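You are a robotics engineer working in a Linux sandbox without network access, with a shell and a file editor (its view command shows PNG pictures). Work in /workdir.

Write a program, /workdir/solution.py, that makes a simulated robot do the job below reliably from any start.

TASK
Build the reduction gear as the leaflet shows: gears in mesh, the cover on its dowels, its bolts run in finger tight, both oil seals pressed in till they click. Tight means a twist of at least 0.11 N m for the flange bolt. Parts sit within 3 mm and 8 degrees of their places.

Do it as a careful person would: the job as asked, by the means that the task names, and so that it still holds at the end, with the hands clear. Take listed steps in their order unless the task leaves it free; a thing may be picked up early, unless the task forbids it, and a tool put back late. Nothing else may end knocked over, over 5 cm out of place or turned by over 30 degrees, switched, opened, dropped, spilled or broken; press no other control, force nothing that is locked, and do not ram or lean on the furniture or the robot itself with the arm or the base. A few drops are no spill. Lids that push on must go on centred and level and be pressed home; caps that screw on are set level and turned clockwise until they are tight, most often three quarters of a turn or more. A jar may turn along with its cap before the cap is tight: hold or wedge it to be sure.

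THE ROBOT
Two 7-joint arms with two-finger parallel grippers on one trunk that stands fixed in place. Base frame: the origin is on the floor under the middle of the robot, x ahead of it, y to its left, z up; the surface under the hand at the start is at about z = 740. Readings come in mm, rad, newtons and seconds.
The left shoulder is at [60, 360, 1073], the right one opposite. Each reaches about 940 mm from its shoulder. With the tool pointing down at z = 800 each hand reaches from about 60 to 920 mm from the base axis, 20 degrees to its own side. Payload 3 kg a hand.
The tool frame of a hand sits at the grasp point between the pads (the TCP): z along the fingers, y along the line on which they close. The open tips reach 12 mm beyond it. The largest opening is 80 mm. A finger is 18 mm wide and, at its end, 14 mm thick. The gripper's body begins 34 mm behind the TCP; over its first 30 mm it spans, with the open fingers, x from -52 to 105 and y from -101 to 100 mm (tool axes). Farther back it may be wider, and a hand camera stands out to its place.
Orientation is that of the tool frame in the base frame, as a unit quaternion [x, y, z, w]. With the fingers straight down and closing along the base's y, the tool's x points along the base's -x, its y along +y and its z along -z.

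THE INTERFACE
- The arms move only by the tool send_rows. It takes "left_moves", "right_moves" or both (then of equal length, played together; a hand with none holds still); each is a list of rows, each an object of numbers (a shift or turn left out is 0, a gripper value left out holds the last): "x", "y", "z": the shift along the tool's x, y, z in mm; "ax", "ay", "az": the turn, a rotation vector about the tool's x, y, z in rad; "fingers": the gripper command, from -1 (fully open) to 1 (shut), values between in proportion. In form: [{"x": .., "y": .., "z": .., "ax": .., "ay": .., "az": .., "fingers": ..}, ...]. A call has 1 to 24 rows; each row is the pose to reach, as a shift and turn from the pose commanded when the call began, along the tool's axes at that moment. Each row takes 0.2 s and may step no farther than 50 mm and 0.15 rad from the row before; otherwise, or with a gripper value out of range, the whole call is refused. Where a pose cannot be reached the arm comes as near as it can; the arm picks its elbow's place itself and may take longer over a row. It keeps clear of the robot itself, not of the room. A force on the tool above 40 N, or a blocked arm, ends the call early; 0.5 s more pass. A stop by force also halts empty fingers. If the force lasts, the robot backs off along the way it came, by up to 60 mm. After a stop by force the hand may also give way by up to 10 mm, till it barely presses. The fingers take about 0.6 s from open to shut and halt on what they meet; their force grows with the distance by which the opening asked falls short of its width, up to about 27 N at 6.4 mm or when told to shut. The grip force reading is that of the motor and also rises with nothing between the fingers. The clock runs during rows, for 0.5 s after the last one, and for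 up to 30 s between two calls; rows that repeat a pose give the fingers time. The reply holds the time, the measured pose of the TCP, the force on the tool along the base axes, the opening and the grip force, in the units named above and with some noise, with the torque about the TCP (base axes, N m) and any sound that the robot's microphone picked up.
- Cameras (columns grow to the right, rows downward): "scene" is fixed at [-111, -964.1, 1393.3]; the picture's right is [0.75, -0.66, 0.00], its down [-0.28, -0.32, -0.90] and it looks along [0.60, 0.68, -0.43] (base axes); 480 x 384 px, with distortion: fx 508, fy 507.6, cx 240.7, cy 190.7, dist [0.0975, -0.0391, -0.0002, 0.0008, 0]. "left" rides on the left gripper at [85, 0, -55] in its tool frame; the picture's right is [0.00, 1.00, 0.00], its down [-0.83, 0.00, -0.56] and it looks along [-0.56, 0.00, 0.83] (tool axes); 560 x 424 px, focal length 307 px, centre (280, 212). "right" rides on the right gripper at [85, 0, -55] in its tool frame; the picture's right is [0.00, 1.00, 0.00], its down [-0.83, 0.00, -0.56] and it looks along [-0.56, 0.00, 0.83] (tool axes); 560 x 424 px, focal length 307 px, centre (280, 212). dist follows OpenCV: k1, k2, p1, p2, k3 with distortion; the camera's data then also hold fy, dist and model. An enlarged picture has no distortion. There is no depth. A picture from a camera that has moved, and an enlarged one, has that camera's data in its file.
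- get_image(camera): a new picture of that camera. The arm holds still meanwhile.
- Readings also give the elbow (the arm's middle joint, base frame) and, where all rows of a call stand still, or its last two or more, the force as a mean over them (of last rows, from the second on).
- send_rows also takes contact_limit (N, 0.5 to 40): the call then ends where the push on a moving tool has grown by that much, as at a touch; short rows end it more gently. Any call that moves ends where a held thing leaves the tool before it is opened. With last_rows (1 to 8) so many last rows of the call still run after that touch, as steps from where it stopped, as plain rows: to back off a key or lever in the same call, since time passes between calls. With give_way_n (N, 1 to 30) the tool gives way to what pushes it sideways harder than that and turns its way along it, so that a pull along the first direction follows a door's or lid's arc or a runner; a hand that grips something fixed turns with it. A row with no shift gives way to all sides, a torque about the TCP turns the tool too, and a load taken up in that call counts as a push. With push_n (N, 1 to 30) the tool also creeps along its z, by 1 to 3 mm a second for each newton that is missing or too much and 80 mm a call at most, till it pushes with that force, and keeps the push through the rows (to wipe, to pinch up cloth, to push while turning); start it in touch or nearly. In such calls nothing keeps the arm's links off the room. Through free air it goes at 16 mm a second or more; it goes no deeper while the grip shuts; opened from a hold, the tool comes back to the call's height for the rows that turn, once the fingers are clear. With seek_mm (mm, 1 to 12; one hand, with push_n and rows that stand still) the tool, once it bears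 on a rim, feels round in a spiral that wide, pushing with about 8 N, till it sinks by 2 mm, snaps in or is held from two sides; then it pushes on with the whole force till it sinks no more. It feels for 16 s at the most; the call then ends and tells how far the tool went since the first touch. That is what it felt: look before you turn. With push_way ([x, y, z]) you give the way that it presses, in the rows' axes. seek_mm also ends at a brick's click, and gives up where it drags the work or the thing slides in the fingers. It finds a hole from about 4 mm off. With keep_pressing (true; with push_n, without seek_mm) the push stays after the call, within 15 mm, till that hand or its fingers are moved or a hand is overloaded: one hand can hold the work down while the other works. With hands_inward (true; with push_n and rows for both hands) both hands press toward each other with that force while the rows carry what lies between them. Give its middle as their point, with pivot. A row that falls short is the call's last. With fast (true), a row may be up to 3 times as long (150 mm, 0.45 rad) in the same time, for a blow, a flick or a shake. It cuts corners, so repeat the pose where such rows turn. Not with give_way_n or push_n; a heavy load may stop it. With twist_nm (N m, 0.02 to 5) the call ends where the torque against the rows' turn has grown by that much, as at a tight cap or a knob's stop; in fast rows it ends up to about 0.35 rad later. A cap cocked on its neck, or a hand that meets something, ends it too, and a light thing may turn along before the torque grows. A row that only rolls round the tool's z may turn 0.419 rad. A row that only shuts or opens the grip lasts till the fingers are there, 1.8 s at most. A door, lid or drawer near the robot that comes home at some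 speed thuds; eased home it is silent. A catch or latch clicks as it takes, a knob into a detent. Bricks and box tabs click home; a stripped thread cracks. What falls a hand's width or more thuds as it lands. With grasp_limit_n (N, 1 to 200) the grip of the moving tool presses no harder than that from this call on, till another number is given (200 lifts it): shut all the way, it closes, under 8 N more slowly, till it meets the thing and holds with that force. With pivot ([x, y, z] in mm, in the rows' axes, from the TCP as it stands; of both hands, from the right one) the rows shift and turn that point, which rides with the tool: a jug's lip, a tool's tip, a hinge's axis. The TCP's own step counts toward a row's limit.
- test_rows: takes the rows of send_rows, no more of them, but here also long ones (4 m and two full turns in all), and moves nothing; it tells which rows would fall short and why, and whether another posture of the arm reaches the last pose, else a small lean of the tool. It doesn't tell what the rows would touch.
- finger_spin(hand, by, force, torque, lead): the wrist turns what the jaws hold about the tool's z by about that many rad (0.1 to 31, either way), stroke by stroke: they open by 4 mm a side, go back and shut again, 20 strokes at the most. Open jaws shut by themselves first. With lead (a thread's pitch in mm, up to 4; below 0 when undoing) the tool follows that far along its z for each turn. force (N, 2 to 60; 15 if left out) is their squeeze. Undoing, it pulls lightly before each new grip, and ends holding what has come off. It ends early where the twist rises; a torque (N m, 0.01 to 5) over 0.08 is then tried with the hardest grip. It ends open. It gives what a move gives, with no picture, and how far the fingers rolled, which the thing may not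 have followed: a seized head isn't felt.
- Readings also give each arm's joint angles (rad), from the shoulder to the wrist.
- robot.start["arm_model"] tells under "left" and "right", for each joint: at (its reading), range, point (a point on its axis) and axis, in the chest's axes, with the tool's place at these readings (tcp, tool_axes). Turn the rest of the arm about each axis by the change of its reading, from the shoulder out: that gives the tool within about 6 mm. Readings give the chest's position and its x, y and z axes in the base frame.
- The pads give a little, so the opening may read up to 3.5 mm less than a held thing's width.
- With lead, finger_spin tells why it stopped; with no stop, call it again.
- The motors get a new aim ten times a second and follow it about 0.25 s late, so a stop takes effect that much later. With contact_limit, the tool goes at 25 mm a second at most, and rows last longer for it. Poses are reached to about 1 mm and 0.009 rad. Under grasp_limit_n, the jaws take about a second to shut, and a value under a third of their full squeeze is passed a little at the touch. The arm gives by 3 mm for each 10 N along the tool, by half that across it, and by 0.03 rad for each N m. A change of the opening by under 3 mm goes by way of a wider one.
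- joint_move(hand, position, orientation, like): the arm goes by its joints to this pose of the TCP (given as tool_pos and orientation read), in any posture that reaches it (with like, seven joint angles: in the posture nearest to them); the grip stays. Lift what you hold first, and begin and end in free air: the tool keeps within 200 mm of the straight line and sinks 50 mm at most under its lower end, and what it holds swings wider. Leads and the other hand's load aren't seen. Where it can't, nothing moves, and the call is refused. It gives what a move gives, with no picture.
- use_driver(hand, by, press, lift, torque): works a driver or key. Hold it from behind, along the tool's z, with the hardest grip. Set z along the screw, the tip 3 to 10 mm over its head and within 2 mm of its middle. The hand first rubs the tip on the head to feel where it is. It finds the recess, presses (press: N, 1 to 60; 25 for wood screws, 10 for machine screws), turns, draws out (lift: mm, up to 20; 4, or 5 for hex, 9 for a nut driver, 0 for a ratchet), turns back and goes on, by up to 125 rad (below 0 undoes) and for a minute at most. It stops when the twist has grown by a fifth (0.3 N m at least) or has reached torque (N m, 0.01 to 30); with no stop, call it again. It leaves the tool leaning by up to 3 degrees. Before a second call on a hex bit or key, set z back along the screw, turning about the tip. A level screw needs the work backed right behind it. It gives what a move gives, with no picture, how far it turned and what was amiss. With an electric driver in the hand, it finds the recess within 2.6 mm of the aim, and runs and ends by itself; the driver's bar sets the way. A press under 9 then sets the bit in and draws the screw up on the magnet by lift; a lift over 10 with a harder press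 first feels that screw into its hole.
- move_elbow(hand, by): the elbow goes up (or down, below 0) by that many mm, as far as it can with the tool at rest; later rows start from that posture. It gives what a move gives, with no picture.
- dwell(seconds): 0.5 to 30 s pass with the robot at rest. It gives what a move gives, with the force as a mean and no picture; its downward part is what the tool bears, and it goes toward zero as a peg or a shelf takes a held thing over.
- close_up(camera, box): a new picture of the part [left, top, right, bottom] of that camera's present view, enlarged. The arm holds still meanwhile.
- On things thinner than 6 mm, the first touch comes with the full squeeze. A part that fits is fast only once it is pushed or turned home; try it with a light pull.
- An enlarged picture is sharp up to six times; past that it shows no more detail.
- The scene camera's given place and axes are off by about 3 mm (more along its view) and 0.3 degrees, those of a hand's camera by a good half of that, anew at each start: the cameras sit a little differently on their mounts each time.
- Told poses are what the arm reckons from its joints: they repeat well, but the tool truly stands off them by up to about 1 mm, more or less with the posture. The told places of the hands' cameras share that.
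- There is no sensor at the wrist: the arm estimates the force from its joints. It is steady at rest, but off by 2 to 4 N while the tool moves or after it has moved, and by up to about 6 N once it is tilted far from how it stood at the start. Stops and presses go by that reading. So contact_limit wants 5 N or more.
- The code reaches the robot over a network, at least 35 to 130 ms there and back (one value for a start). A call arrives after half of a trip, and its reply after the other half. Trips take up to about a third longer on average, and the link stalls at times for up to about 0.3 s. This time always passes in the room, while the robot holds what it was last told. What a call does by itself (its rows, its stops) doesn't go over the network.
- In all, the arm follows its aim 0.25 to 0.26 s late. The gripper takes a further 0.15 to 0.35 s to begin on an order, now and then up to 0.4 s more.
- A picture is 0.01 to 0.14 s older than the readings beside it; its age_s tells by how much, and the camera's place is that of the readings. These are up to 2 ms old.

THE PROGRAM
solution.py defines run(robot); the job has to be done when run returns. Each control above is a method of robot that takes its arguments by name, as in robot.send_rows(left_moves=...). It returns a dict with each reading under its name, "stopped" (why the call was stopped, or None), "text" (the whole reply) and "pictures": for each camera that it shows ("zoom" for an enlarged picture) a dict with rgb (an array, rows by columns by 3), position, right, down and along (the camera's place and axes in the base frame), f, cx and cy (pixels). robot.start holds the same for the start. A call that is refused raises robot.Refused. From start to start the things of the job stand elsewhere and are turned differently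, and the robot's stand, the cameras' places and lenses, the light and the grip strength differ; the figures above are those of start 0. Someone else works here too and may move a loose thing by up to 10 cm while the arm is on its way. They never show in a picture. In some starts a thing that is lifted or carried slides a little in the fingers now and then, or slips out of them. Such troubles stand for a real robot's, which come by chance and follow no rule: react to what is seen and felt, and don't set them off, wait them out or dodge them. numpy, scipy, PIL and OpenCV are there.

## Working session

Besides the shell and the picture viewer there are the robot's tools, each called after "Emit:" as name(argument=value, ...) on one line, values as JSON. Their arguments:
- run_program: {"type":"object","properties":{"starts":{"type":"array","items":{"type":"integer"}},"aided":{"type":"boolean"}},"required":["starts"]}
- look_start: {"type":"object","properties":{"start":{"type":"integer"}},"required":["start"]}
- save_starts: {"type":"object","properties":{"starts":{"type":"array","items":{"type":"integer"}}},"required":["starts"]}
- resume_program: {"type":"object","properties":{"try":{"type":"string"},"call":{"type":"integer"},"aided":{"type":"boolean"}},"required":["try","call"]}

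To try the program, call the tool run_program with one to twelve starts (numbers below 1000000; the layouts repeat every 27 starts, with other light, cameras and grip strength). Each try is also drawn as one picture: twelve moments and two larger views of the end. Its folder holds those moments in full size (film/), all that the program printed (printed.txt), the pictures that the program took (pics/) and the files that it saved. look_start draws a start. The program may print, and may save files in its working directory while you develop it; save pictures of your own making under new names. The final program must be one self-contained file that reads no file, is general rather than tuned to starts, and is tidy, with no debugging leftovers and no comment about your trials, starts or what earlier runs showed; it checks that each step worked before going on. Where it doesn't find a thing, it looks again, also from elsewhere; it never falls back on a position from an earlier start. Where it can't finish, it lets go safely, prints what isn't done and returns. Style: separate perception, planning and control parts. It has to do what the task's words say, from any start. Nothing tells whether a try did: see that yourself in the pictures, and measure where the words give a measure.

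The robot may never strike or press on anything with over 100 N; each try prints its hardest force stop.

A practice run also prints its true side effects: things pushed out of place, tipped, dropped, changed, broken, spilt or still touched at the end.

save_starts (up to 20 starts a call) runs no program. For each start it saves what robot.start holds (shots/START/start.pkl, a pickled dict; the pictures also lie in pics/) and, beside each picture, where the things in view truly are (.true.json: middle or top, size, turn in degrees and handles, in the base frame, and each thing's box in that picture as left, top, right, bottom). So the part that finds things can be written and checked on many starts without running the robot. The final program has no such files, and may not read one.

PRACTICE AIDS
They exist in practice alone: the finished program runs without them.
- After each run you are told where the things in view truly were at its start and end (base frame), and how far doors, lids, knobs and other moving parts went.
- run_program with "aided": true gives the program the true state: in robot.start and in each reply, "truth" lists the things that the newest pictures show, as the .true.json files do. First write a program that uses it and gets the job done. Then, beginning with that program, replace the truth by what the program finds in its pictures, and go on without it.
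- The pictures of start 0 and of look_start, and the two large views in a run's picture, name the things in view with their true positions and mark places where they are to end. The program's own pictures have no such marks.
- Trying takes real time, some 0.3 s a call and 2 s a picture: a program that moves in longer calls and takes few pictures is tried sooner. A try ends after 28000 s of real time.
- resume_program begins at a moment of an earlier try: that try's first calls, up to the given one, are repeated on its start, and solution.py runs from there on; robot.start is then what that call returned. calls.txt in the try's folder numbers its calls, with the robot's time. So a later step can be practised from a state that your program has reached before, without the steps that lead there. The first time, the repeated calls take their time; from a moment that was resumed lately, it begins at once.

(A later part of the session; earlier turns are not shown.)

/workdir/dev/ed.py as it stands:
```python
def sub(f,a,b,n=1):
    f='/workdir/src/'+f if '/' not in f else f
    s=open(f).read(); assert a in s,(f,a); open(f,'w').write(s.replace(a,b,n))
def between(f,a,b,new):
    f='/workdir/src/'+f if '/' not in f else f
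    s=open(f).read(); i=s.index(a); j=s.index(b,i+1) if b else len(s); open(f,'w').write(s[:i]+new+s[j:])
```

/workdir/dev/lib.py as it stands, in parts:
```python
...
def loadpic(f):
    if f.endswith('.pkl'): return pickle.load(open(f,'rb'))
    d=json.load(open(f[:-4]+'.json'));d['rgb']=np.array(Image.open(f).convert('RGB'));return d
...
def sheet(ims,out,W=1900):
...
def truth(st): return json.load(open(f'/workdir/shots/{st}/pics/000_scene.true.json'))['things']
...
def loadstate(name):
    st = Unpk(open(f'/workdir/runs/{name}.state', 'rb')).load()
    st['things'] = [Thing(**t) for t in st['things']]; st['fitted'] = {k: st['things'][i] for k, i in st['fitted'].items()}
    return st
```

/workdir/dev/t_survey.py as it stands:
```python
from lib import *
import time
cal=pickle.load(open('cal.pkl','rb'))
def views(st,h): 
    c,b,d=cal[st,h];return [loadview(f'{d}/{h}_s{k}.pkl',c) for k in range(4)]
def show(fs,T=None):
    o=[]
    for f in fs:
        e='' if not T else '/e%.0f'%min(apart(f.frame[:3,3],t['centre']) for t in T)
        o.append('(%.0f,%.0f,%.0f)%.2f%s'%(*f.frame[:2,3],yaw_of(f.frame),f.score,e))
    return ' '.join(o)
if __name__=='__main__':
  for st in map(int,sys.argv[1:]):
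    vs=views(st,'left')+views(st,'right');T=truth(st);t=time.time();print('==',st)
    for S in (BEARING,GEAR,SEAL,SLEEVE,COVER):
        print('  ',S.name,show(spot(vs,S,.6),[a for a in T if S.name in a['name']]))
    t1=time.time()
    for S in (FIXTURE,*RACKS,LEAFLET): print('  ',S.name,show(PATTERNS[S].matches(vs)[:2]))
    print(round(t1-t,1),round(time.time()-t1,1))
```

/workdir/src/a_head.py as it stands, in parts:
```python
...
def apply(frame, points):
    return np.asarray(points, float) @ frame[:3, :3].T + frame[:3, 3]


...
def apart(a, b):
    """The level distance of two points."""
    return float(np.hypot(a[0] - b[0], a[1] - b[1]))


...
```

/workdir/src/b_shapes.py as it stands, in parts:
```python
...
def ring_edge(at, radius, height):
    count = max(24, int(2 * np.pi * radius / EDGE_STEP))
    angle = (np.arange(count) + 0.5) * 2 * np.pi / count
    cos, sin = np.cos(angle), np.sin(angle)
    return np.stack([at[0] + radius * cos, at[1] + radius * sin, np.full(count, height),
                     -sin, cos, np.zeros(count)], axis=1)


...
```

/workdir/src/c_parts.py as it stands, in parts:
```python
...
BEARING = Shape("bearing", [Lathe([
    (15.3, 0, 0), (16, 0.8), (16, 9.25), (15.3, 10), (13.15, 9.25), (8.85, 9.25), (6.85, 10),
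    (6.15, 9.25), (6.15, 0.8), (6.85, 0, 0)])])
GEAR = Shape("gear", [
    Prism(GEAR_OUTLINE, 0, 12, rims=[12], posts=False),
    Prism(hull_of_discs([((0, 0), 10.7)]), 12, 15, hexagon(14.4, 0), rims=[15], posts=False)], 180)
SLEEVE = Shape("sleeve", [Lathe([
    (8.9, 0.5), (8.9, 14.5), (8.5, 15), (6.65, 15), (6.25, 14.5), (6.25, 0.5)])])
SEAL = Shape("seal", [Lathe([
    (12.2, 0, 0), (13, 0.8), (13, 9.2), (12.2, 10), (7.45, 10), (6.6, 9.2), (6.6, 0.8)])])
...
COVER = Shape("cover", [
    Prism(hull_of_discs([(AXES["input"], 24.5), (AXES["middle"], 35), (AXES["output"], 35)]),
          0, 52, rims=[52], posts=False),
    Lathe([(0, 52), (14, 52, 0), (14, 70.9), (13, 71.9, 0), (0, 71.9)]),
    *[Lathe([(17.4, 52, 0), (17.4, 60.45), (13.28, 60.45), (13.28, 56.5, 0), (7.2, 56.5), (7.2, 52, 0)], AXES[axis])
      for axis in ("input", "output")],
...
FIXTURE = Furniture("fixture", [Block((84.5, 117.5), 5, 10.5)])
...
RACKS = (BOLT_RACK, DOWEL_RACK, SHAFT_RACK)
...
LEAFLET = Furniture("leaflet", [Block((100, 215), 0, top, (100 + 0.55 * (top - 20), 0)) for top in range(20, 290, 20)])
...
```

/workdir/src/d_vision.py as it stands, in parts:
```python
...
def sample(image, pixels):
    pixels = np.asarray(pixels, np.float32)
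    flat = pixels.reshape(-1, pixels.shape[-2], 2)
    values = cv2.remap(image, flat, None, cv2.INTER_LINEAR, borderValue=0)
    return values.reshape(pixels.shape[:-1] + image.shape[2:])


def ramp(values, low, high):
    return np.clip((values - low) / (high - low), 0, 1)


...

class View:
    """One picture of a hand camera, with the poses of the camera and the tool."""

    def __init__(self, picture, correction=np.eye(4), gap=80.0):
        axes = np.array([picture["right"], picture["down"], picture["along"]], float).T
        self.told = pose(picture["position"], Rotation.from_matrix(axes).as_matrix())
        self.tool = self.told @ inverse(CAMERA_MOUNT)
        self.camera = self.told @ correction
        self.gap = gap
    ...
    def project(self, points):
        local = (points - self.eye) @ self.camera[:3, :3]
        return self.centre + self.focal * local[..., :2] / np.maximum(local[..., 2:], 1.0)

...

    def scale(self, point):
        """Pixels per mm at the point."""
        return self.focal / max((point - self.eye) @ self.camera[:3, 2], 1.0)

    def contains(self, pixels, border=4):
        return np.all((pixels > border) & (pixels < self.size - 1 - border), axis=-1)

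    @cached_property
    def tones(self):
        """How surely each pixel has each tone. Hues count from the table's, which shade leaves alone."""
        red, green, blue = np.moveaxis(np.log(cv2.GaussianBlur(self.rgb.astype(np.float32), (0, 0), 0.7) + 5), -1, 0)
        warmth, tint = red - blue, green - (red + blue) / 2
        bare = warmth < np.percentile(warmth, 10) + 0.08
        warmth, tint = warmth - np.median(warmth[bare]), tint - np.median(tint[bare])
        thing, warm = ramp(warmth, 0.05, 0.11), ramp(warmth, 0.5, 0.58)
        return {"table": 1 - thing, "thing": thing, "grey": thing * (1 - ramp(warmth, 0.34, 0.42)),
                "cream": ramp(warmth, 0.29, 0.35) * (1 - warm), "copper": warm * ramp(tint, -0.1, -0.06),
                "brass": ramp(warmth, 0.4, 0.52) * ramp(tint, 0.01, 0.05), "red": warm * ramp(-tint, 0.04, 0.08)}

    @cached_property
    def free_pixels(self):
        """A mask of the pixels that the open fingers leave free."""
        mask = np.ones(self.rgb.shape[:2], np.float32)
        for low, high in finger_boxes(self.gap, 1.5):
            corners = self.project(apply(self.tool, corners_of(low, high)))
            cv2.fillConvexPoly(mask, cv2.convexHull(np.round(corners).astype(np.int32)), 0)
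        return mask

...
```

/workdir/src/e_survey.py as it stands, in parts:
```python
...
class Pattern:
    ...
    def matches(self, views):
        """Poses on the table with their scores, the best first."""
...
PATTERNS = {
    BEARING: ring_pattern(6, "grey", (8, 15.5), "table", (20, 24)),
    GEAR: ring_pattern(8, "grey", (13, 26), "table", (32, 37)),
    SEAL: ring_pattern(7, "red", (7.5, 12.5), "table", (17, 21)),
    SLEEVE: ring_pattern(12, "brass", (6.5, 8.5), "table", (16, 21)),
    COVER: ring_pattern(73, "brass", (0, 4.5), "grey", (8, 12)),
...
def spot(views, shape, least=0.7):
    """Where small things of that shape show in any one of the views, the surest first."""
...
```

View /workdir/start0/pics/000_scene.png

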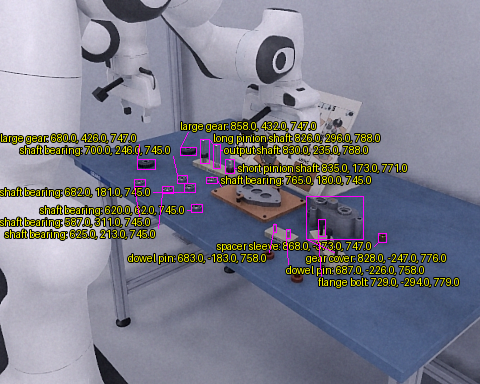

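```bash
cd /workdir && ls runs/027_start29 | head -80; ls runs/*/drop* | head -50; ls shots; cat runs/027_start29/printed.txt | head -30; python -c "
import json
for t in json.load(open('shots/0/pics/000_scene.true.json'))['things']: print(t)"
```

```text
calls.txt
drop12_0.pkl
drop12_1.pkl
drop12_2.pkl
drop12_3.pkl
drop12_4.pkl
film
film.png
log.txt
pics
printed.txt
s00.state
s01.state
s02.state
s03.state
s04.state
s05.state
s06.state
s07.state
s08.state
s09.state
s10.state
s11.state
s12.state
s14.state
s15.state
s16.state
s17.state
s18.state
s19.state
s20.state
solution.py
v0040_0.jpg
v0040_0.pkl
v0044_1.jpg
v0044_1.pkl
v0051_2.jpg
v0051_2.pkl
v0052_3.jpg
v0052_3.pkl
v0060_4.jpg
v0060_4.pkl
v0063_5.jpg
v0063_5.pkl
v0070_6.jpg
v0070_6.pkl
v0071_7.jpg
v0071_7.pkl
v0079_8.jpg
v0079_8.pkl
v0082_9.jpg
v0082_9.pkl
v0089_10.jpg
v0089_10.pkl
v0090_11.jpg
v0090_11.pkl
v0097_12.jpg
v0097_12.pkl
v0101_13.jpg
v0101_13.pkl
v0108_14.jpg
v0108_14.pkl
v0109_15.jpg
v0109_15.pkl
v0116_16.jpg
v0116_16.pkl
v0119_17.jpg
v0119_17.pkl
v0126_18.jpg
v0126_18.pkl
v0127_19.jpg
v0127_19.pkl
v0134_20.jpg
v0134_20.pkl
v0138_21.jpg
v0138_21.pkl
v0138_22.jpg
v0138_22.pkl
v0145_23.jpg
v0145_23.pkl
runs/027_start29/drop12_0.pkl
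runs/027_start29/drop12_1.pkl
runs/027_start29/drop12_2.pkl
runs/027_start29/drop12_3.pkl
runs/027_start29/drop12_4.pkl
runs/027_start30/drop15_0.pkl
runs/027_start30/drop15_1.pkl
runs/027_start30/drop15_2.pkl
runs/027_start30/drop15_3.pkl
runs/027_start30/drop15_4.pkl
runs/027_start30/drop3_0.pkl
runs/027_start30/drop3_1.pkl
runs/027_start30/drop3_2.pkl
runs/027_start30/drop3_3.pkl
runs/027_start30/drop3_4.pkl
runs/027_start30/drop4_0.pkl
runs/027_start30/drop4_1.pkl
runs/027_start30/drop4_2.pkl
runs/027_start30/drop4_3.pkl
runs/027_start30/drop4_4.pkl
runs/027_start31/drop0_0.pkl
runs/027_start31/drop0_1.pkl
runs/027_start31/drop0_2.pkl
runs/027_start31/drop0_3.pkl
runs/027_start31/drop0_4.pkl
runs/027_start31/drop14_0.pkl
runs/027_start31/drop14_1.pkl
runs/027_start31/drop14_2.pkl
runs/027_start31/drop14_3.pkl
runs/027_start31/drop14_4.pkl
runs/027_start31/drop9_0.pkl
runs/027_start31/drop9_1.pkl
runs/027_start31/drop9_2.pkl
runs/027_start31/drop9_3.pkl
runs/027_start31/drop9_4.pkl
runs/027_start32/drop0_0.pkl
runs/027_start32/drop0_1.pkl
runs/027_start32/drop0_2.pkl
runs/027_start32/drop0_3.pkl
runs/027_start32/drop0_4.pkl
runs/027_start32/drop3_0.pkl
0
1
10
11
12
13
14
15
16
17
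18
19
2
3
4
5
6
7
8
9
{'name': 'shaft bearing', 'centre': [620.0, 62.0, 745.0], 'size': [32.0, 32.0, 10.0], 'yaw': -61.0, 'tilt': 0, 'foot_top_z': [740.0, 750.0], 'box': [191, 204, 202, 212]}
{'name': 'shaft bearing', 'centre': [682.0, 181.0, 745.0], 'size': [32.0, 32.0, 10.0], 'yaw': -107.0, 'tilt': 0, 'foot_top_z': [740.0, 750.0], 'box': [184, 183, 195, 192]}
{'name': 'shaft bearing', 'centre': [765.0, 180.0, 745.0], 'size': [32.0, 32.0, 10.0], 'yaw': -81.0, 'tilt': 0, 'foot_top_z': [740.0, 750.0], 'box': [206, 177, 217, 183]}
{'name': 'shaft bearing', 'centre': [700.0, 246.0, 745.0], 'size': [32.0, 32.0, 10.0], 'yaw': -123.0, 'tilt': 0, 'foot_top_z': [740.0, 750.0], 'box': [177, 175, 187, 183]}
{'name': 'shaft bearing', 'centre': [587.0, 311.0, 745.0], 'size': [32.0, 32.0, 10.0], 'yaw': -123.0, 'tilt': 0, 'foot_top_z': [740.0, 750.0], 'box': [134, 179, 145, 186]}
{'name': 'shaft bearing', 'centre': [625.0, 213.0, 745.0], 'size': [32.0, 32.0, 10.0], 'yaw': -109.0, 'tilt': 0, 'foot_top_z': [740.0, 750.0], 'box': [162, 186, 173, 193]}
{'name': 'long pinion shaft', 'centre': [826.0, 296.0, 788.0], 'size': [27.0, 27.0, 88.0], 'yaw': -86.0, 'tilt': 0, 'foot_top_z': [744.0, 832.0], 'box': [200, 139, 209, 163]}
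{'name': 'short pinion shaft', 'centre': [835.0, 173.0, 771.0], 'size': [27.0, 27.0, 53.0], 'yaw': -86.0, 'tilt': 0, 'foot_top_z': [744.0, 797.0], 'box': [225, 159, 234, 173]}
{'name': 'output shaft', 'centre': [830.0, 235.0, 788.0], 'size': [20.0, 20.0, 88.0], 'yaw': -86.0, 'tilt': 0, 'foot_top_z': [744.0, 832.0], 'box': [213, 144, 220, 168]}
{'name': 'large gear', 'centre': [680.0, 426.0, 747.0], 'size': [56.0, 55.0, 15.0], 'yaw': -55.0, 'tilt': 0, 'foot_top_z': [740.0, 755.0], 'box': [137, 159, 155, 169]}
{'name': 'large gear', 'centre': [858.0, 432.0, 747.0], 'size': [56.0, 55.0, 15.0], 'yaw': -112.0, 'tilt': 0, 'foot_top_z': [740.0, 755.0], 'box': [180, 147, 196, 155]}
{'name': 'spacer sleeve', 'centre': [868.0, -373.0, 747.0], 'size': [18.0, 18.0, 15.0], 'yaw': -71.0, 'tilt': 0, 'foot_top_z': [740.0, 755.0], 'box': [378, 233, 386, 242]}
{'name': 'gear cover', 'centre': [828.0, -247.0, 776.0], 'size': [173.0, 100.0, 72.0], 'yaw': -88.0, 'tilt': 0, 'foot_top_z': [740.0, 812.0], 'box': [306, 196, 363, 239]}
{'name': 'dowel pin', 'centre': [683.0, -183.0, 758.0], 'size': [8.0, 8.0, 28.0], 'yaw': -85.0, 'tilt': 0, 'foot_top_z': [744.0, 772.0], 'box': [273, 224, 276, 232]}
{'name': 'dowel pin', 'centre': [687.0, -226.0, 758.0], 'size': [8.0, 8.0, 28.0], 'yaw': -85.0, 'tilt': 0, 'foot_top_z': [744.0, 772.0], 'box': [286, 229, 290, 238]}
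{'name': 'flange bolt', 'centre': [729.0, -294.0, 779.0], 'size': [17.0, 17.0, 70.0], 'yaw': -119.0, 'tilt': 0, 'foot_top_z': [744.0, 814.0], 'box': [318, 219, 325, 236]}
```

```bash
cd /workdir && grep -B5 -A3 "left the tool" runs/027_start*/log.txt runs/024*/log.txt runs/020*/log.txt | cut -c1-230; python - <<'E'
import pickle,numpy as np
s=pickle.load(open('shots/0/start.pkl','rb'))
print(s.keys())
for side in ('left','right'):
    m=s['arm_model'][side]
    for k,v in m.items(): print(side,k,v)
E
```

```text
runs/027_start29/log.txt-== upper output bearing
runs/027_start29/log.txt-  v0267_53 standing bearing 0.90 [-118.79  158.57  -23.99] yaw 0.1 tilt [0.03 0.08]
runs/027_start29/log.txt-  plan left strain 23.3 lean 15 pick -6 place -24
runs/027_start29/log.txt-  270 lower err [0.21 0.57 0.19] F [ 0.8 -1.3 -0.1]
runs/027_start29/log.txt-  271 gap 0 -> 30.7 gf 26.9 F [ 0.4 -1.1 -0.2]
runs/027_start29/log.txt:    [273 send_rows t=395.4] stopped in row 7 (left hand): the held thing left the tool; the commanded pose is now the measured one
runs/027_start29/log.txt-  273 move left z 126.1 err [-106.96  176.86    0.21] F [-1.7 -0.8  0. ] T [0.06, -0.28, 0.06] gap 0.0 {}
runs/027_start29/log.txt-FAILED upper output bearing Trouble('the left hand was stopped on its way')
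runs/027_start29/log.txt-== upper input bearing
--
runs/027_start31/log.txt-== lower middle bearing
runs/027_start31/log.txt-  v0044_1 standing bearing 0.88 [-157.53  142.36  -23.78] yaw -0.2 tilt [-0.03 -0.  ]
runs/027_start31/log.txt-  plan left strain 22.2 lean 15 pick -6 place -12
runs/027_start31/log.txt-  47 lower err [ 0.2  -0.12  0.24] F [-1.9 -0.3  0.7]
runs/027_start31/log.txt-  48 gap 0 -> 30.8 gf 29.1 F [-2.5 -0.2  0.6]
runs/027_start31/log.txt:    [50 send_rows t=92.8] stopped in row 9 (left hand): the held thing left the tool; the commanded pose is now the measured one
runs/027_start31/log.txt-  50 move left z 42.4 err [-63.37  55.82  -0.79] F [ 0.  -1.7  0.1] T [0.09, -0.2, 0.03] gap 0.0 {}
runs/027_start31/log.txt-FAILED lower middle bearing Trouble('the left hand was stopped on its way')
runs/027_start31/log.txt-== lower output bearing
--
runs/027_start31/log.txt-== cover
runs/027_start31/log.txt-  v0301_56 standing cover 0.81 [  58.02 -237.74  -23.  ] yaw -13.3 tilt [-0.04 -0.03]
runs/027_start31/log.txt-  plan right strain 28.3 lean 26 pick 41 place 54
runs/027_start31/log.txt-  304 lower err [ 0.36 -0.07  0.7 ] F [-1.8 -1.4  1. ]
runs/027_start31/log.txt-  305 gap 0 -> 27.4 gf 29.1 F [-1.9 -1.7  1.8]
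runs/027_start31/log.txt:    [307 send_rows t=435.4] stopped in row 8 (right hand): the held thing left the tool; the commanded pose is now the measured one
runs/027_start31/log.txt-  307 move right z 180.4 err [  41.92 -170.08    0.14] F [-1.6 -0.4  0.9] T [-0.09, -0.24, -0.04] gap 0.0 {}
runs/027_start31/log.txt-FAILED cover Trouble('the right hand was stopped on its way')
runs/027_start31/log.txt-== right bolt
--
runs/027_start32/log.txt-== lower middle bearing
runs/027_start32/log.txt-  v0044_1 standing bearing 0.90 [-208.49   95.35  -23.28] yaw -0.1 tilt [ 0.12 -0.05]
runs/027_start32/log.txt-  plan left strain 22.2 lean 15 pick -12 place -12
runs/027_start32/log.txt-  47 lower err [0.05 0.16 0.09] F [0.6 0.9 1.1]
runs/027_start32/log.txt-  48 gap 0 -> 30.4 gf 41.4 F [0.6 1.3 1.2]
runs/027_start32/log.txt:    [50 send_rows t=96.6] stopped in row 9 (left hand): the held thing left the tool; the commanded pose is now the measured one
runs/027_start32/log.txt-  50 move left z 42.4 err [-70.43  31.13  -0.64] F [ 1.8  1.9 -0.9] T [-0.1, -0.01, -0.04] gap 0.0 {}
runs/027_start32/log.txt-FAILED lower middle bearing Trouble('the left hand was stopped on its way')
runs/027_start32/log.txt-== lower output bearing
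--
runs/024_start0/log.txt-== right bolt
runs/024_start0/log.txt-  v0163_7 standing bolt 0.84 [ -61.11 -293.91  -19.55] yaw -28.8 tilt [ 0.08 -0.1 ]
runs/024_start0/log.txt-  plan right strain 37.8 lean 10 pick 1 place 4
runs/024_start0/log.txt-  166 lower err [-0.05  0.26 -0.59] F [ 0.   1.  -0.4]
runs/024_start0/log.txt-  167 gap 0 -> 12.1 gf 27.1 F [ 0.3  0.9 -0.5]
runs/024_start0/log.txt:    [169 send_rows t=267.7] heard: thud | stopped in row 13 (right hand): the held thing left the tool; the commanded pose is now the measured one
runs/024_start0/log.txt-  169 move right z 151.3 err [-0.77  0.31  0.05] F [-0.4  0.5 -0.4] T [0.07, -0.01, -0.11] gap 0.0 {}
runs/024_start0/log.txt-Traceback (most recent call last):
runs/024_start0/log.txt-  File "solution.py", line 1683, in run
dict_keys(['stopped', 'text', 'time_s', 'left_tool_pos', 'left_orientation', 'left_ft_force', 'left_torque', 'left_finger_gap', 'left_gripper_force', 'left_joint angles', 'left_elbow', 'right_tool_pos', 'right_orientation', 'right_ft_force', 'right_torque', 'right_finger_gap', 'right_gripper_force', 'right_joint angles', 'right_elbow', 'chest position', 'chest axes', 'pictures', 'arm_model'])
left at [0.24836, -0.05253, 0.09983, 2.32111, 0.00716, 0.87336, 0.34313]
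left range [[-2.86234, 2.86234], [-1.72788, 1.72788], [-2.86234, 2.86234], [0.10472, 3.03687], [-2.86234, 2.86234], [-0.57596, 3.12414], [-3.64774, 2.07694]]
left point [[60.0, 360.0, 0.0], [60.0, 360.0, 0.0], [43.9, 364.1, 315.6], [121.4, 336.0, 319.9], [448.1, 218.4, 136.3], [448.1, 218.4, 136.3], [530.8, 188.8, 29.2]]
left axis [[0.0, 0.0, -1.0], [0.2458, 0.9693, 0.0], [0.0509, -0.0129, -0.9986], [0.3411, 0.94, 0.0052], [-0.7213, 0.2581, 0.6427], [0.3368, 0.9416, -0.0002], [0.0007, 0.0, 1.0]]
left slides [False, False, False, False, False, False, False]
left tcp [530.8, 188.8, -70.8]
left tool_axes [[-1.0, 0.0003, 0.0007], [0.0003, 1.0, 0.0], [-0.0007, 0.0, -1.0]]
right at [0.14713, 0.21293, 0.08325, 1.98444, -0.02042, 0.9451, 0.23946]
right range [[-2.86234, 2.86234], [-1.72788, 1.72788], [-2.86234, 2.86234], [0.10472, 3.03687], [-2.86234, 2.86234], [-0.57596, 3.12414], [-3.64774, 2.07694]]
right point [[60.0, -360.0, 0.0], [60.0, -360.0, 0.0], [126.1, -350.2, 308.9], [204.6, -331.6, 291.5], [554.1, -247.5, 133.4], [554.1, -247.5, 133.4], [639.6, -226.4, 26.4]]
right axis [[0.0, 0.0, 1.0], [-0.1467, 0.9892, 0.0], [0.2091, 0.031, 0.9774], [-0.2265, 0.9739, 0.0176], [0.7871, 0.1936, -0.5857], [-0.2382, 0.9712, 0.001], [-0.0003, 0.001, -1.0]]
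right slides [False, False, False, False, False, False, False]
right tcp [639.5, -226.3, -73.6]
right tool_axes [[-1.0, -0.001, 0.0003], [-0.001, 1.0, 0.001], [-0.0003, 0.001, -1.0]]
```

```bash
cd /workdir && head -8 runs/027_start30/log.txt | cut -c1-600; ls runs/027_start30/pics | head -30; cat dev/x_survey.py; cat runs/027_start30/pics/030_right.json; ls runs/010_start3
```

```text
  v0040_0 best cover 0.74 [ 868.48 -264.74  741.02] yaw -2.8 tilt [-0.04  0.  ]
left [ 1.22  0.25 -2.57] [-2.11 -0.15 -0.42] [790.01   0.03 764.29] -0.02
right [ 0.94 -0.81 -2.32] [0.47 2.64 0.15] [790.35  -0.02 763.85] 0.04
base and its clamps 790,0,0; fixture 790,-5,0; leaflet 943,102,-3; shaft rack 810,225,-3; long pinion shaft 813,287,-3; output shaft 810,225,-3; short pinion shaft 807,163,-3; bearing 630,65,0; bearing 672,135,0; bearing 704,326,0; bearing 635,201,0; bearing 658,255,0; bearing 591,277,0; gear 629,427,0; gear 838,421,0; seal 705,-178,0; seal 594,-337,0; sleeve 856,-424,0; cover 868,-265,-3
STATE s00 call 41 t 78.1 wall 147
== lower middle bearing
  v0044_1 standing bearing 0.87 [-85.73 323.65 -23.66] yaw -0.0 tilt [ 0.02 -0.1 ]
  plan left strain 22.2 lean 15 pick 12 place -12
000_left.json
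000_left.png
000_right.json
000_right.png
000_scene.json
000_scene.png
007_left.json
007_left.png
009_left.json
009_left.png
011_left.json
011_left.png
014_left.json
014_left.png
016_zoom.json
016_zoom.png
019_zoom.json
019_zoom.png
021_zoom.json
021_zoom.png
023_zoom.json
023_zoom.png
026_zoom.json
026_zoom.png
030_right.json
030_right.png
032_right.json
032_right.png
035_right.json
035_right.png
def run(robot):
    robot=begin(robot)
    for side in ('left','right'):
        h=Hand(robot,side);s=h.sign
        h.move(pose((540,300*s,1000),attitude(90*s,10)))
        for k,(x,y) in enumerate([(600,370),(780,370),(780,130),(600,130)]):
            h.move(aimed_at(np.array([x,y*s,740.]),300,0,34),rest=1)
            keep(h.look(),f'{side}_s{k}')
        B=np.array([790,0,764.]);box=B+np.array([(x,y,0) for x in (-52,46) for y in (-92,82)])
        for k,(az,lean,d) in enumerate([(-40,34,190),(0,15,260),(45,15,195),(110,5,195)]):
            h.move(aimed_at(B,d,az*s,lean),rest=2)
            keep(h.look(box),f'{side}_c{k}')
        h.move(pose((520,380*s,980),attitude(30*s,10)))
{"position": [668.1, -369.7, 1043.0], "right": [-0.0006, -1.0, 0.0], "down": [-0.9959, 0.0007, 0.0897], "along": [-0.0897, 0.0, -0.9959], "f": 307.4, "cx": 280.0, "cy": 212.0, "age_s": 0.032}calls.txt
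film
film.png
left_c0.pkl
left_c1.pkl
left_c2.pkl
left_c3.pkl
left_s0.pkl
left_s1.pkl
left_s2.pkl
left_s3.pkl
log.txt
pics
printed.txt
right_c0.pkl
right_c1.pkl
right_c2.pkl
right_c3.pkl
right_s0.pkl
right_s1.pkl
right_s2.pkl
right_s3.pkl
solution.py
```

```bash
cd /workdir/dev && cat > t_tone.py <<'E'
from lib import *
def sweepviews(d):
    fs=sorted(glob.glob(d+'/pics/*_left.png')+glob.glob(d+'/pics/*_right.png'))
    fs=[f for f in fs if not os.path.basename(f).startswith('000')][:8]
    st=loadstate(d.split('runs/')[1]+'/s00')
    return [View(loadpic(f),st['hands'][1.0 if 'left' in f else -1.0][0]) for f in fs],st
def warm(v):
    red, green, blue = np.moveaxis(np.log(cv2.GaussianBlur(v.rgb.astype(np.float32), (0, 0), 0.7) + 5), -1, 0)
    warmth, tint = red - blue, green - (red + blue) / 2
    bare = warmth < np.percentile(warmth, 10) + 0.08
    return warmth - np.median(warmth[bare]), tint - np.median(tint[bare]), green-np.median(green[bare]), np.median(v.rgb[bare],axis=0)
if __name__=='__main__':
  ims=[]
  for n in range(27,35):
    vs,st=sweepviews(f'/workdir/runs/027_start{n}')
    print(n, 'table',warm(vs[5])[3])
    for t in st['things']:
        if t.kind in RACKS or t.kind in (FIXTURE,COVER,GEAR,BEARING):
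            b=t.kind.blocks[0]
            if t.kind in RACKS or t.kind is FIXTURE: P=np.array([(sx*(b.half[0]-5),y,b.top) for sx in (-1,1) for y in np.linspace(-b.half[1]+5,b.half[1]-5,9)])
            else: P=ring_edge((0,0),{COVER:22,GEAR:18,BEARING:11}[t.kind],{COVER:52,GEAR:12,BEARING:10}[t.kind])[::4,:3]
            P=apply(t.frame,P)
            v=min(vs,key=lambda v:apart(v.eye,t.foot));w=warm(v);u=v.project(P)
            if t.kind is BEARING and t is not [a for a in st['things'] if a.kind is BEARING][0]: continue
            print('    ',t.kind.name,[round(float(np.median(sample(a.astype(np.float32),u))),2) for a in w[:3]],end=';')
    print()
    w=warm(vs[4]);ims+=[vs[4].rgb,cv2.applyColorMap((np.clip(w[0]/.8,0,1)*255).astype(np.uint8),cv2.COLORMAP_JET)[...,::-1]] if n in (27,30,33) else []
  sheet(ims,'a.png',1130)
E
python t_tone.py
```

```text
27 table [122. 149. 200.]
     fixture [0.8, 0.0, 0.18];     bolt rack [0.48, 0.05, 0.4];     dowel rack [0.45, 0.05, 0.46];     shaft rack [0.5, 0.06, 0.45];     bearing [0.27, -0.01, -0.43];     gear [0.18, -0.04, -0.42];     gear [0.17, -0.04, -0.43];     cover [0.27, -0.01, -0.05];
28 table [ 99. 118. 149.]
     fixture [0.79, 0.01, 0.18];     bolt rack [0.48, 0.05, 0.47];     dowel rack [0.46, 0.05, 0.49];     shaft rack [0.47, 0.05, 0.43];     bearing [0.24, -0.02, -0.6];     gear [0.19, -0.04, -0.42];     gear [0.18, -0.03, -0.42];     cover [0.27, -0.02, -0.11];
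29 table [ 89. 104. 138.]
     fixture [0.81, 0.02, 0.19];     bolt rack [0.48, 0.06, 0.5];     dowel rack [0.45, 0.06, 0.53];     shaft rack [0.45, 0.05, 0.41];     bearing [0.24, -0.01, -0.45];     gear [0.18, -0.04, -0.37];     gear [0.19, -0.04, -0.42];     cover [0.27, -0.02, -0.11];
30 table [110. 136. 178.]
     fixture [0.76, -0.01, 0.15];     shaft rack [0.44, 0.03, 0.31];     bearing [0.26, -0.02, -0.24];     gear [0.17, -0.04, -0.28];     gear [0.15, -0.05, -0.43];     cover [0.25, -0.02, -0.07];
31 table [ 80.  98. 134.]
     fixture [0.85, 0.01, 0.19];     bolt rack [0.5, 0.05, 0.42];     dowel rack [0.48, 0.06, 0.49];     shaft rack [0.48, 0.05, 0.43];     bearing [0.26, -0.01, -0.47];     gear [0.18, -0.03, -0.4];     gear [0.16, -0.04, -0.42];     cover [0.3, 0.0, 0.16];
32 table [102. 125. 165.]
     fixture [0.8, 0.01, 0.21];     bolt rack [0.51, 0.05, 0.48];     dowel rack [0.46, 0.05, 0.49];     shaft rack [0.48, 0.04, 0.42];     bearing [0.26, -0.01, -0.2];     gear [0.2, -0.03, -0.31];     gear [0.16, -0.04, -0.45];     cover [0.27, -0.01, -0.04];
33 table [ 94. 110. 147.]
     fixture [0.81, 0.02, 0.23];     bolt rack [0.47, 0.05, 0.41];     dowel rack [0.46, 0.06, 0.48];     shaft rack [0.46, 0.05, 0.41];     bearing [0.26, -0.01, -0.25];     gear [0.18, -0.03, -0.39];     gear [0.18, -0.03, -0.34];     cover [0.27, -0.01, -0.01];
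34 table [ 98. 121. 156.]
     fixture [0.75, 0.01, 0.22];     bolt rack [0.46, 0.04, 0.33];     dowel rack [0.45, 0.04, 0.46];     shaft rack [0.44, 0.04, 0.34];     bearing [0.22, -0.03, -0.57];     gear [0.17, -0.04, -0.37];     gear [0.16, -0.05, -0.37];     cover [0.25, -0.02, -0.02];
```

View /workdir/dev/a.png

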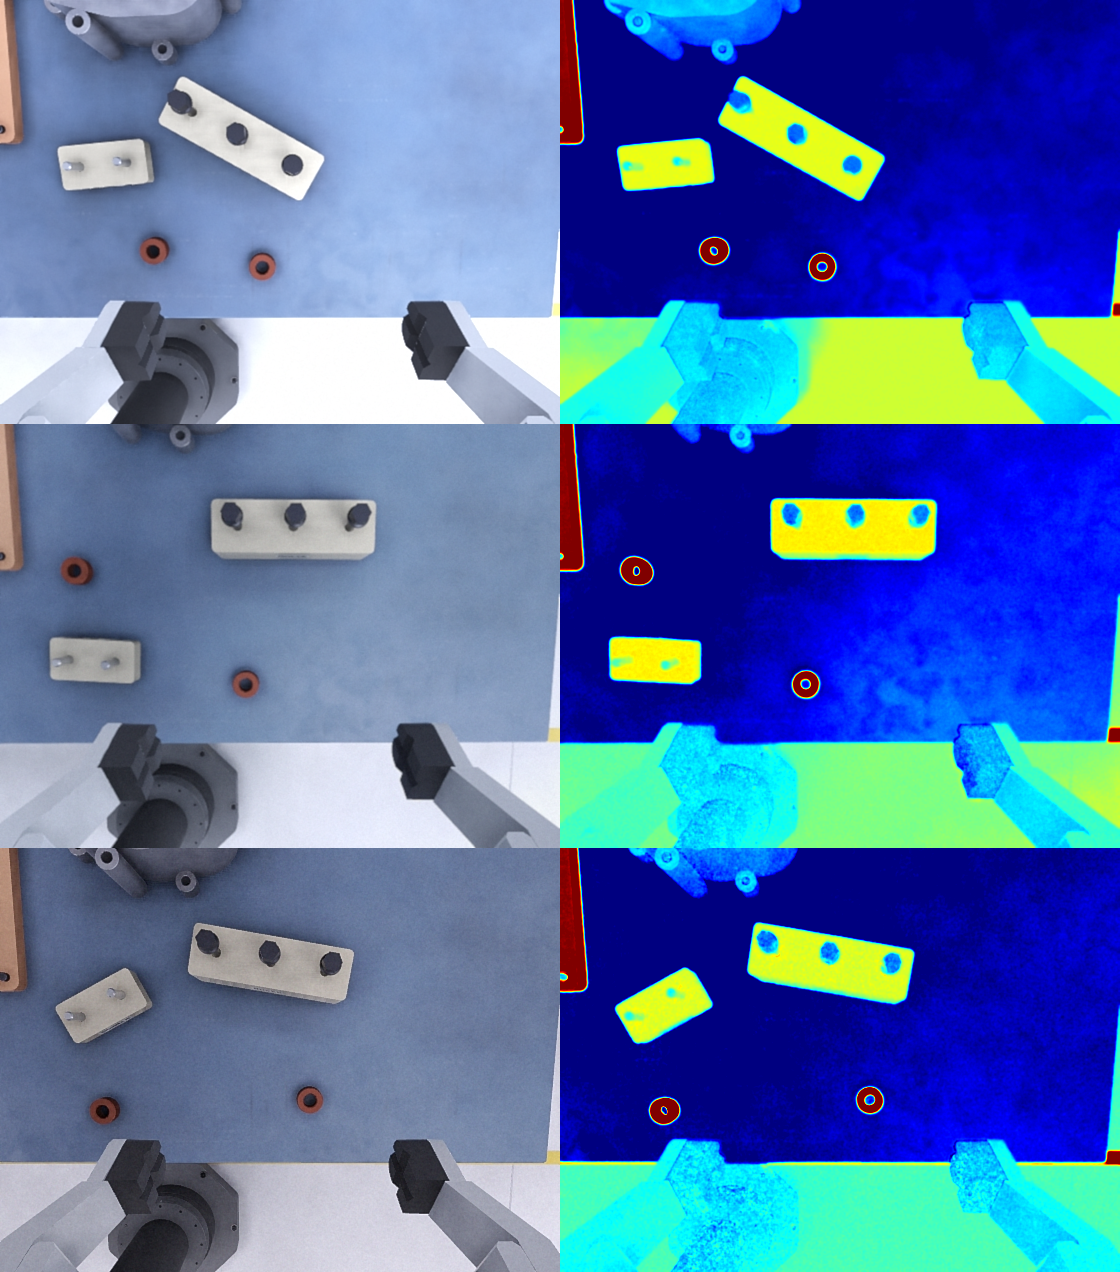

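```bash
cd /workdir/dev && python - <<'E'
from ed import *
between('d_vision.py','''    @cached_property
    def tones(self):''','''    @cached_property
    def free_pixels''','''    @cached_property
    def tones(self):
        """How surely each pixel has each tone. Hues count from the table's, which shade leaves alone."""
        red, green, blue = np.moveaxis(np.log(cv2.GaussianBlur(self.rgb.astype(np.float32), (0, 0), 0.7) + 5), -1, 0)
        warmth, tint = red - blue, green - (red + blue) / 2
        bare = warmth < np.percentile(warmth, 10) + 0.08
        warmth, tint = warmth - np.median(warmth[bare]), tint - np.median(tint[bare])
        thing, warm = ramp(warmth - sheen(warmth), 0.05, 0.11), ramp(warmth, 0.58, 0.66)
        return {"table": 1 - thing, "thing": thing, "grey": thing * (1 - ramp(warmth, 0.36, 0.44)),
                "cream": ramp(warmth, 0.29, 0.35) * (1 - warm), "copper": warm * ramp(tint, -0.1, -0.06),
                "brass": ramp(warmth, 0.4, 0.52) * ramp(tint, 0.01, 0.05), "red": warm * ramp(-tint, 0.04, 0.08)}

''')
sub('d_vision.py','''class View:''','''def sheen(warmth):
    """The table's own warmth at each pixel: it grows smoothly toward the reflection of a lamp."""
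    small = cv2.resize(warmth, None, fx=0.25, fy=0.25, interpolation=cv2.INTER_AREA)
    ground = np.zeros_like(small)
    for _ in range(8):
        bare = cv2.erode((small < ground + 0.05).astype(np.float32), np.ones((3, 3)))
        ground = cv2.GaussianBlur(small * bare, (0, 0), 6) / (cv2.GaussianBlur(bare, (0, 0), 6) + 0.003)
    return cv2.resize(ground, warmth.shape[::-1])


class View:''')
E
cat > t_tone2.py <<'E'
from t_tone import *
from t_survey import show,views
ims=[]
for n in list(range(27,35))+list(range(8)):
    if n>26: vs,st=sweepviews(f'/workdir/runs/027_start{n}')
    else: vs=views(n,'left')+views(n,'right')
    T=truth(n%27);print('==',n)
    for S in (BEARING,GEAR,SEAL,SLEEVE,COVER): print('  ',S.name,' '.join('%.2f'%f.score for f in spot(vs,S,.5)),end=';')
    print()
    for S in (FIXTURE,*RACKS,LEAFLET): print('  ',S.name,' '.join('%.2f'%f.score for f in PATTERNS[S].matches(vs)[:3]),end=';')
    print()
    if n in (30,34,27):
        for k in (4,5): ims+=[vs[k].rgb[::2,::2],np.repeat((vs[k].tones['thing'][::2,::2,None]*255).astype(np.uint8),3,2)]
sheet(ims,'a.png',1130)
E
python t_tone2.py
```

```text
== 27
   bearing 0.99 0.99 0.99 0.99 0.99 0.97 0.54 0.51 0.50;   gear 0.95 0.95 0.55 0.51;   seal 0.94 0.93;   sleeve 0.90;   cover 0.96;
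   fixture 0.76 0.38 0.34;   bolt rack 0.72 0.36 0.35;   dowel rack 0.70 0.46 0.46;   shaft rack 0.75 0.62 0.61;   leaflet 0.95 0.56 0.54;
== 28
   bearing 0.99 0.99 0.99 0.99 0.99 0.94 0.57 0.51 0.50;   gear 0.97 0.96 0.56;   seal 0.95 0.94;   sleeve 0.95;   cover 0.96;
   fixture 0.77 0.39 0.37;   bolt rack 0.79 0.42 0.39;   dowel rack 0.77 0.47 0.47;   shaft rack 0.74 0.61 0.55;   leaflet 0.96 0.59 0.59;
== 29
   bearing 0.99 0.99 0.99 0.98 0.98 0.91 0.58 0.51;   gear 0.94 0.93 0.55;   seal 0.94 0.91;   sleeve 0.91;   cover 0.96 0.52;
   fixture 0.73 0.37 0.36;   bolt rack 0.73 0.43 0.37;   dowel rack 0.70 0.47 0.47;   shaft rack 0.79 0.62 0.61;   leaflet 0.92 0.57 0.56;
== 30
   bearing 1.00 0.99 0.99 0.99 0.99 0.82 0.57 0.51 0.50;   gear 0.92 0.91 0.55 0.52;   seal 0.93 0.93;   sleeve 0.87;   cover 0.94;
   fixture 0.73 0.36 0.30;   bolt rack 0.73 0.40 0.36;   dowel rack 0.70 0.47 0.46;   shaft rack 0.73 0.63 0.62;   leaflet 0.95 0.57 0.56;
== 31
   bearing 1.00 0.99 0.99 0.99 0.99 0.99 0.51 0.51 0.50 0.50;   gear 0.95 0.94 0.55;   seal 0.95 0.94;   sleeve 0.91;   cover 0.96;
   fixture 0.74 0.36 0.35;   bolt rack 0.71 0.43 0.37;   dowel rack 0.74 0.47 0.47;   shaft rack 0.74 0.62 0.61;   leaflet 0.91 0.59 0.55;
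== 32
   bearing 1.00 0.99 0.99 0.99 0.99 0.99 0.55 0.52 0.51 0.51 0.51;   gear 0.94 0.94 0.55 0.50;   seal 0.95 0.93;   sleeve 0.89;   cover 0.95;
   fixture 0.78 0.37 0.36;   bolt rack 0.74 0.39 0.36;   dowel rack 0.74 0.47 0.46;   shaft rack 0.76 0.60 0.60;   leaflet 0.95 0.58 0.57;
== 33
   bearing 1.00 1.00 1.00 1.00 0.99 0.74 0.58;   gear 0.96 0.94 0.55 0.53;   seal 0.94 0.92;   sleeve 0.92;   cover 0.96 0.53;
   fixture 0.75 0.36 0.31;   bolt rack 0.80 0.42 0.37;   dowel rack 0.74 0.47 0.47;   shaft rack 0.76 0.61 0.61;   leaflet 0.93 0.56 0.55;
== 34
   bearing 1.00 0.99 0.99 0.99 0.99 0.99 0.56 0.52 0.50;   gear 0.95 0.94 0.56 0.50;   seal 0.93 0.93;   sleeve 0.92;   cover 0.95;
   fixture 0.74 0.37 0.36;   bolt rack 0.72 0.37 0.35;   dowel rack 0.79 0.47 0.47;   shaft rack 0.75 0.63 0.62;   leaflet 0.95 0.63 0.57;
== 0
   bearing 1.00 1.00 0.99 0.99 0.99 0.99 0.57 0.50;   gear 0.94 0.94 0.56 0.50;   seal 0.96 0.93;   sleeve 0.89;   cover 0.96 0.74 0.62 0.62 0.57;
   fixture 0.73 0.37 0.34;   bolt rack 0.77 0.35 0.35;   dowel rack 0.77 0.46 0.46;   shaft rack 0.71 0.62 0.61;   leaflet 0.96 0.54 0.54;Traceback (most recent call last):
  File "/workdir/dev/t_tone2.py", line 6, in <module>
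    else: vs=views(n,'left')+views(n,'right')
             ~~~~~^^^^^^^^^^
  File "/workdir/dev/t_survey.py", line 5, in views
    c,b,d=cal[st,h];return [loadview(f'{d}/{h}_s{k}.pkl',c) for k in range(4)]
          ~~~^^^^^^
KeyError: (1, 'left')
```

View /workdir/dev/a.png

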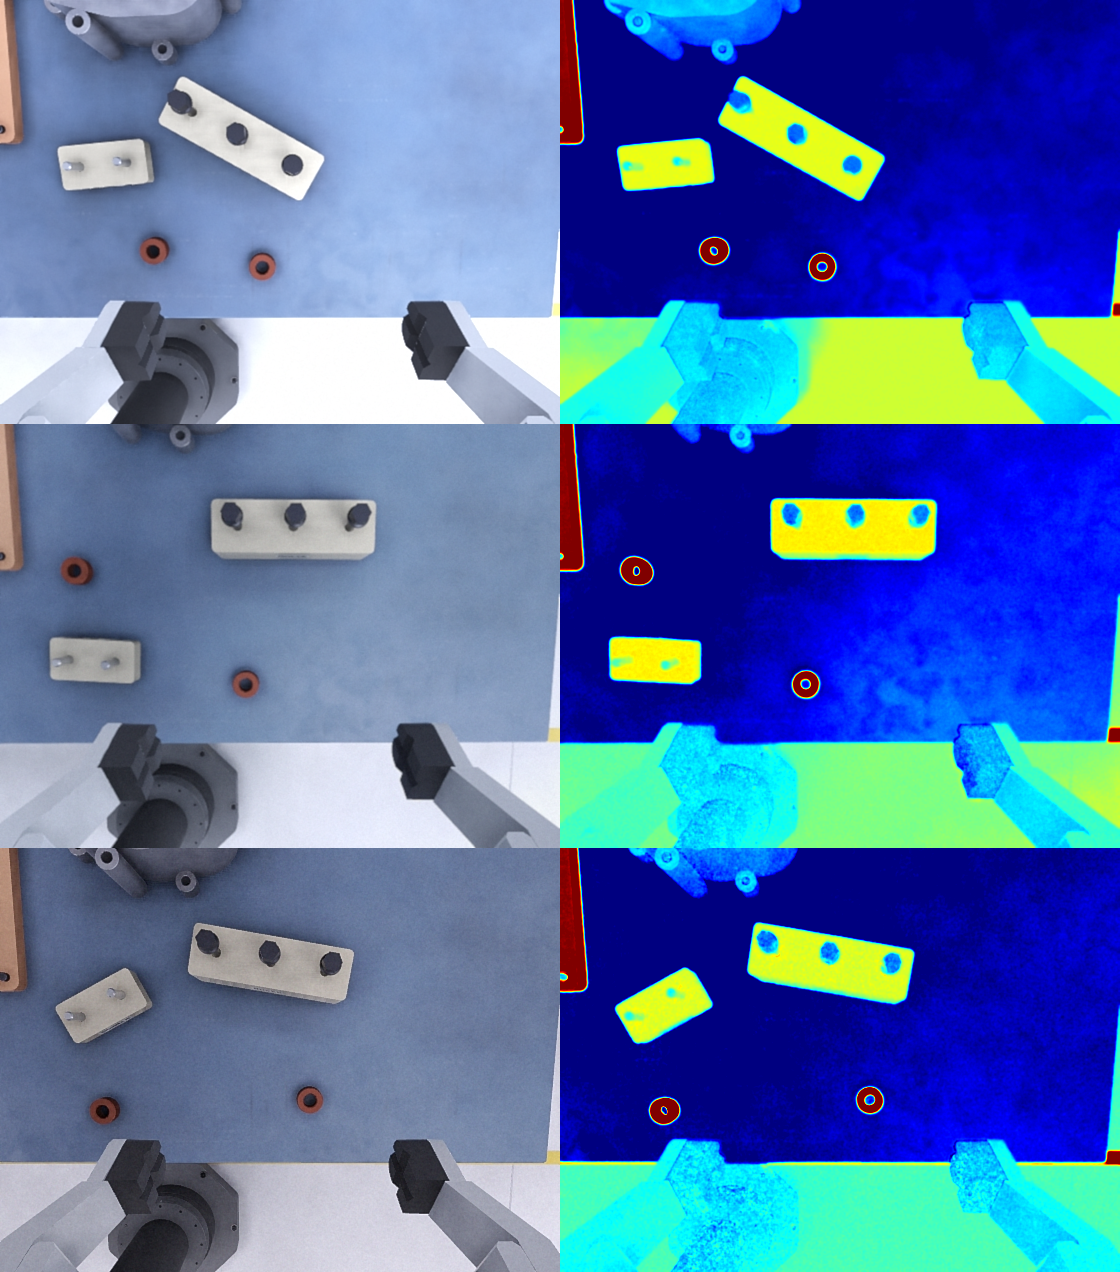

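```bash
cd /workdir/dev && cat > t_tone3.py <<'E'
from t_tone import *
ims=[]
for n in (30,33):
    vs,st=sweepviews(f'/workdir/runs/027_start{n}')
    f=spot(vs,BEARING,.5)[5];print(f.frame[:3,3],f.score)
    for v in vs[:4]:
        im=v.rgb.copy();u=v.project(f.frame[:3,3]);cv2.circle(im,tuple(int(a) for a in u),25,(255,0,0),1)
        if v.contains(u): ims+=[im,np.repeat((v.tones['grey'][:,:,None]*255).astype(np.uint8),3,2)]
sheet([i[::1,::1] for i in ims[:2]+ims[-2:]],'a.png',1130)
E
python t_tone3.py
```

```text
[592.   277.96 740.  ] 0.8222452998161316
[568.   217.16 740.  ] 0.7420367002487183
```

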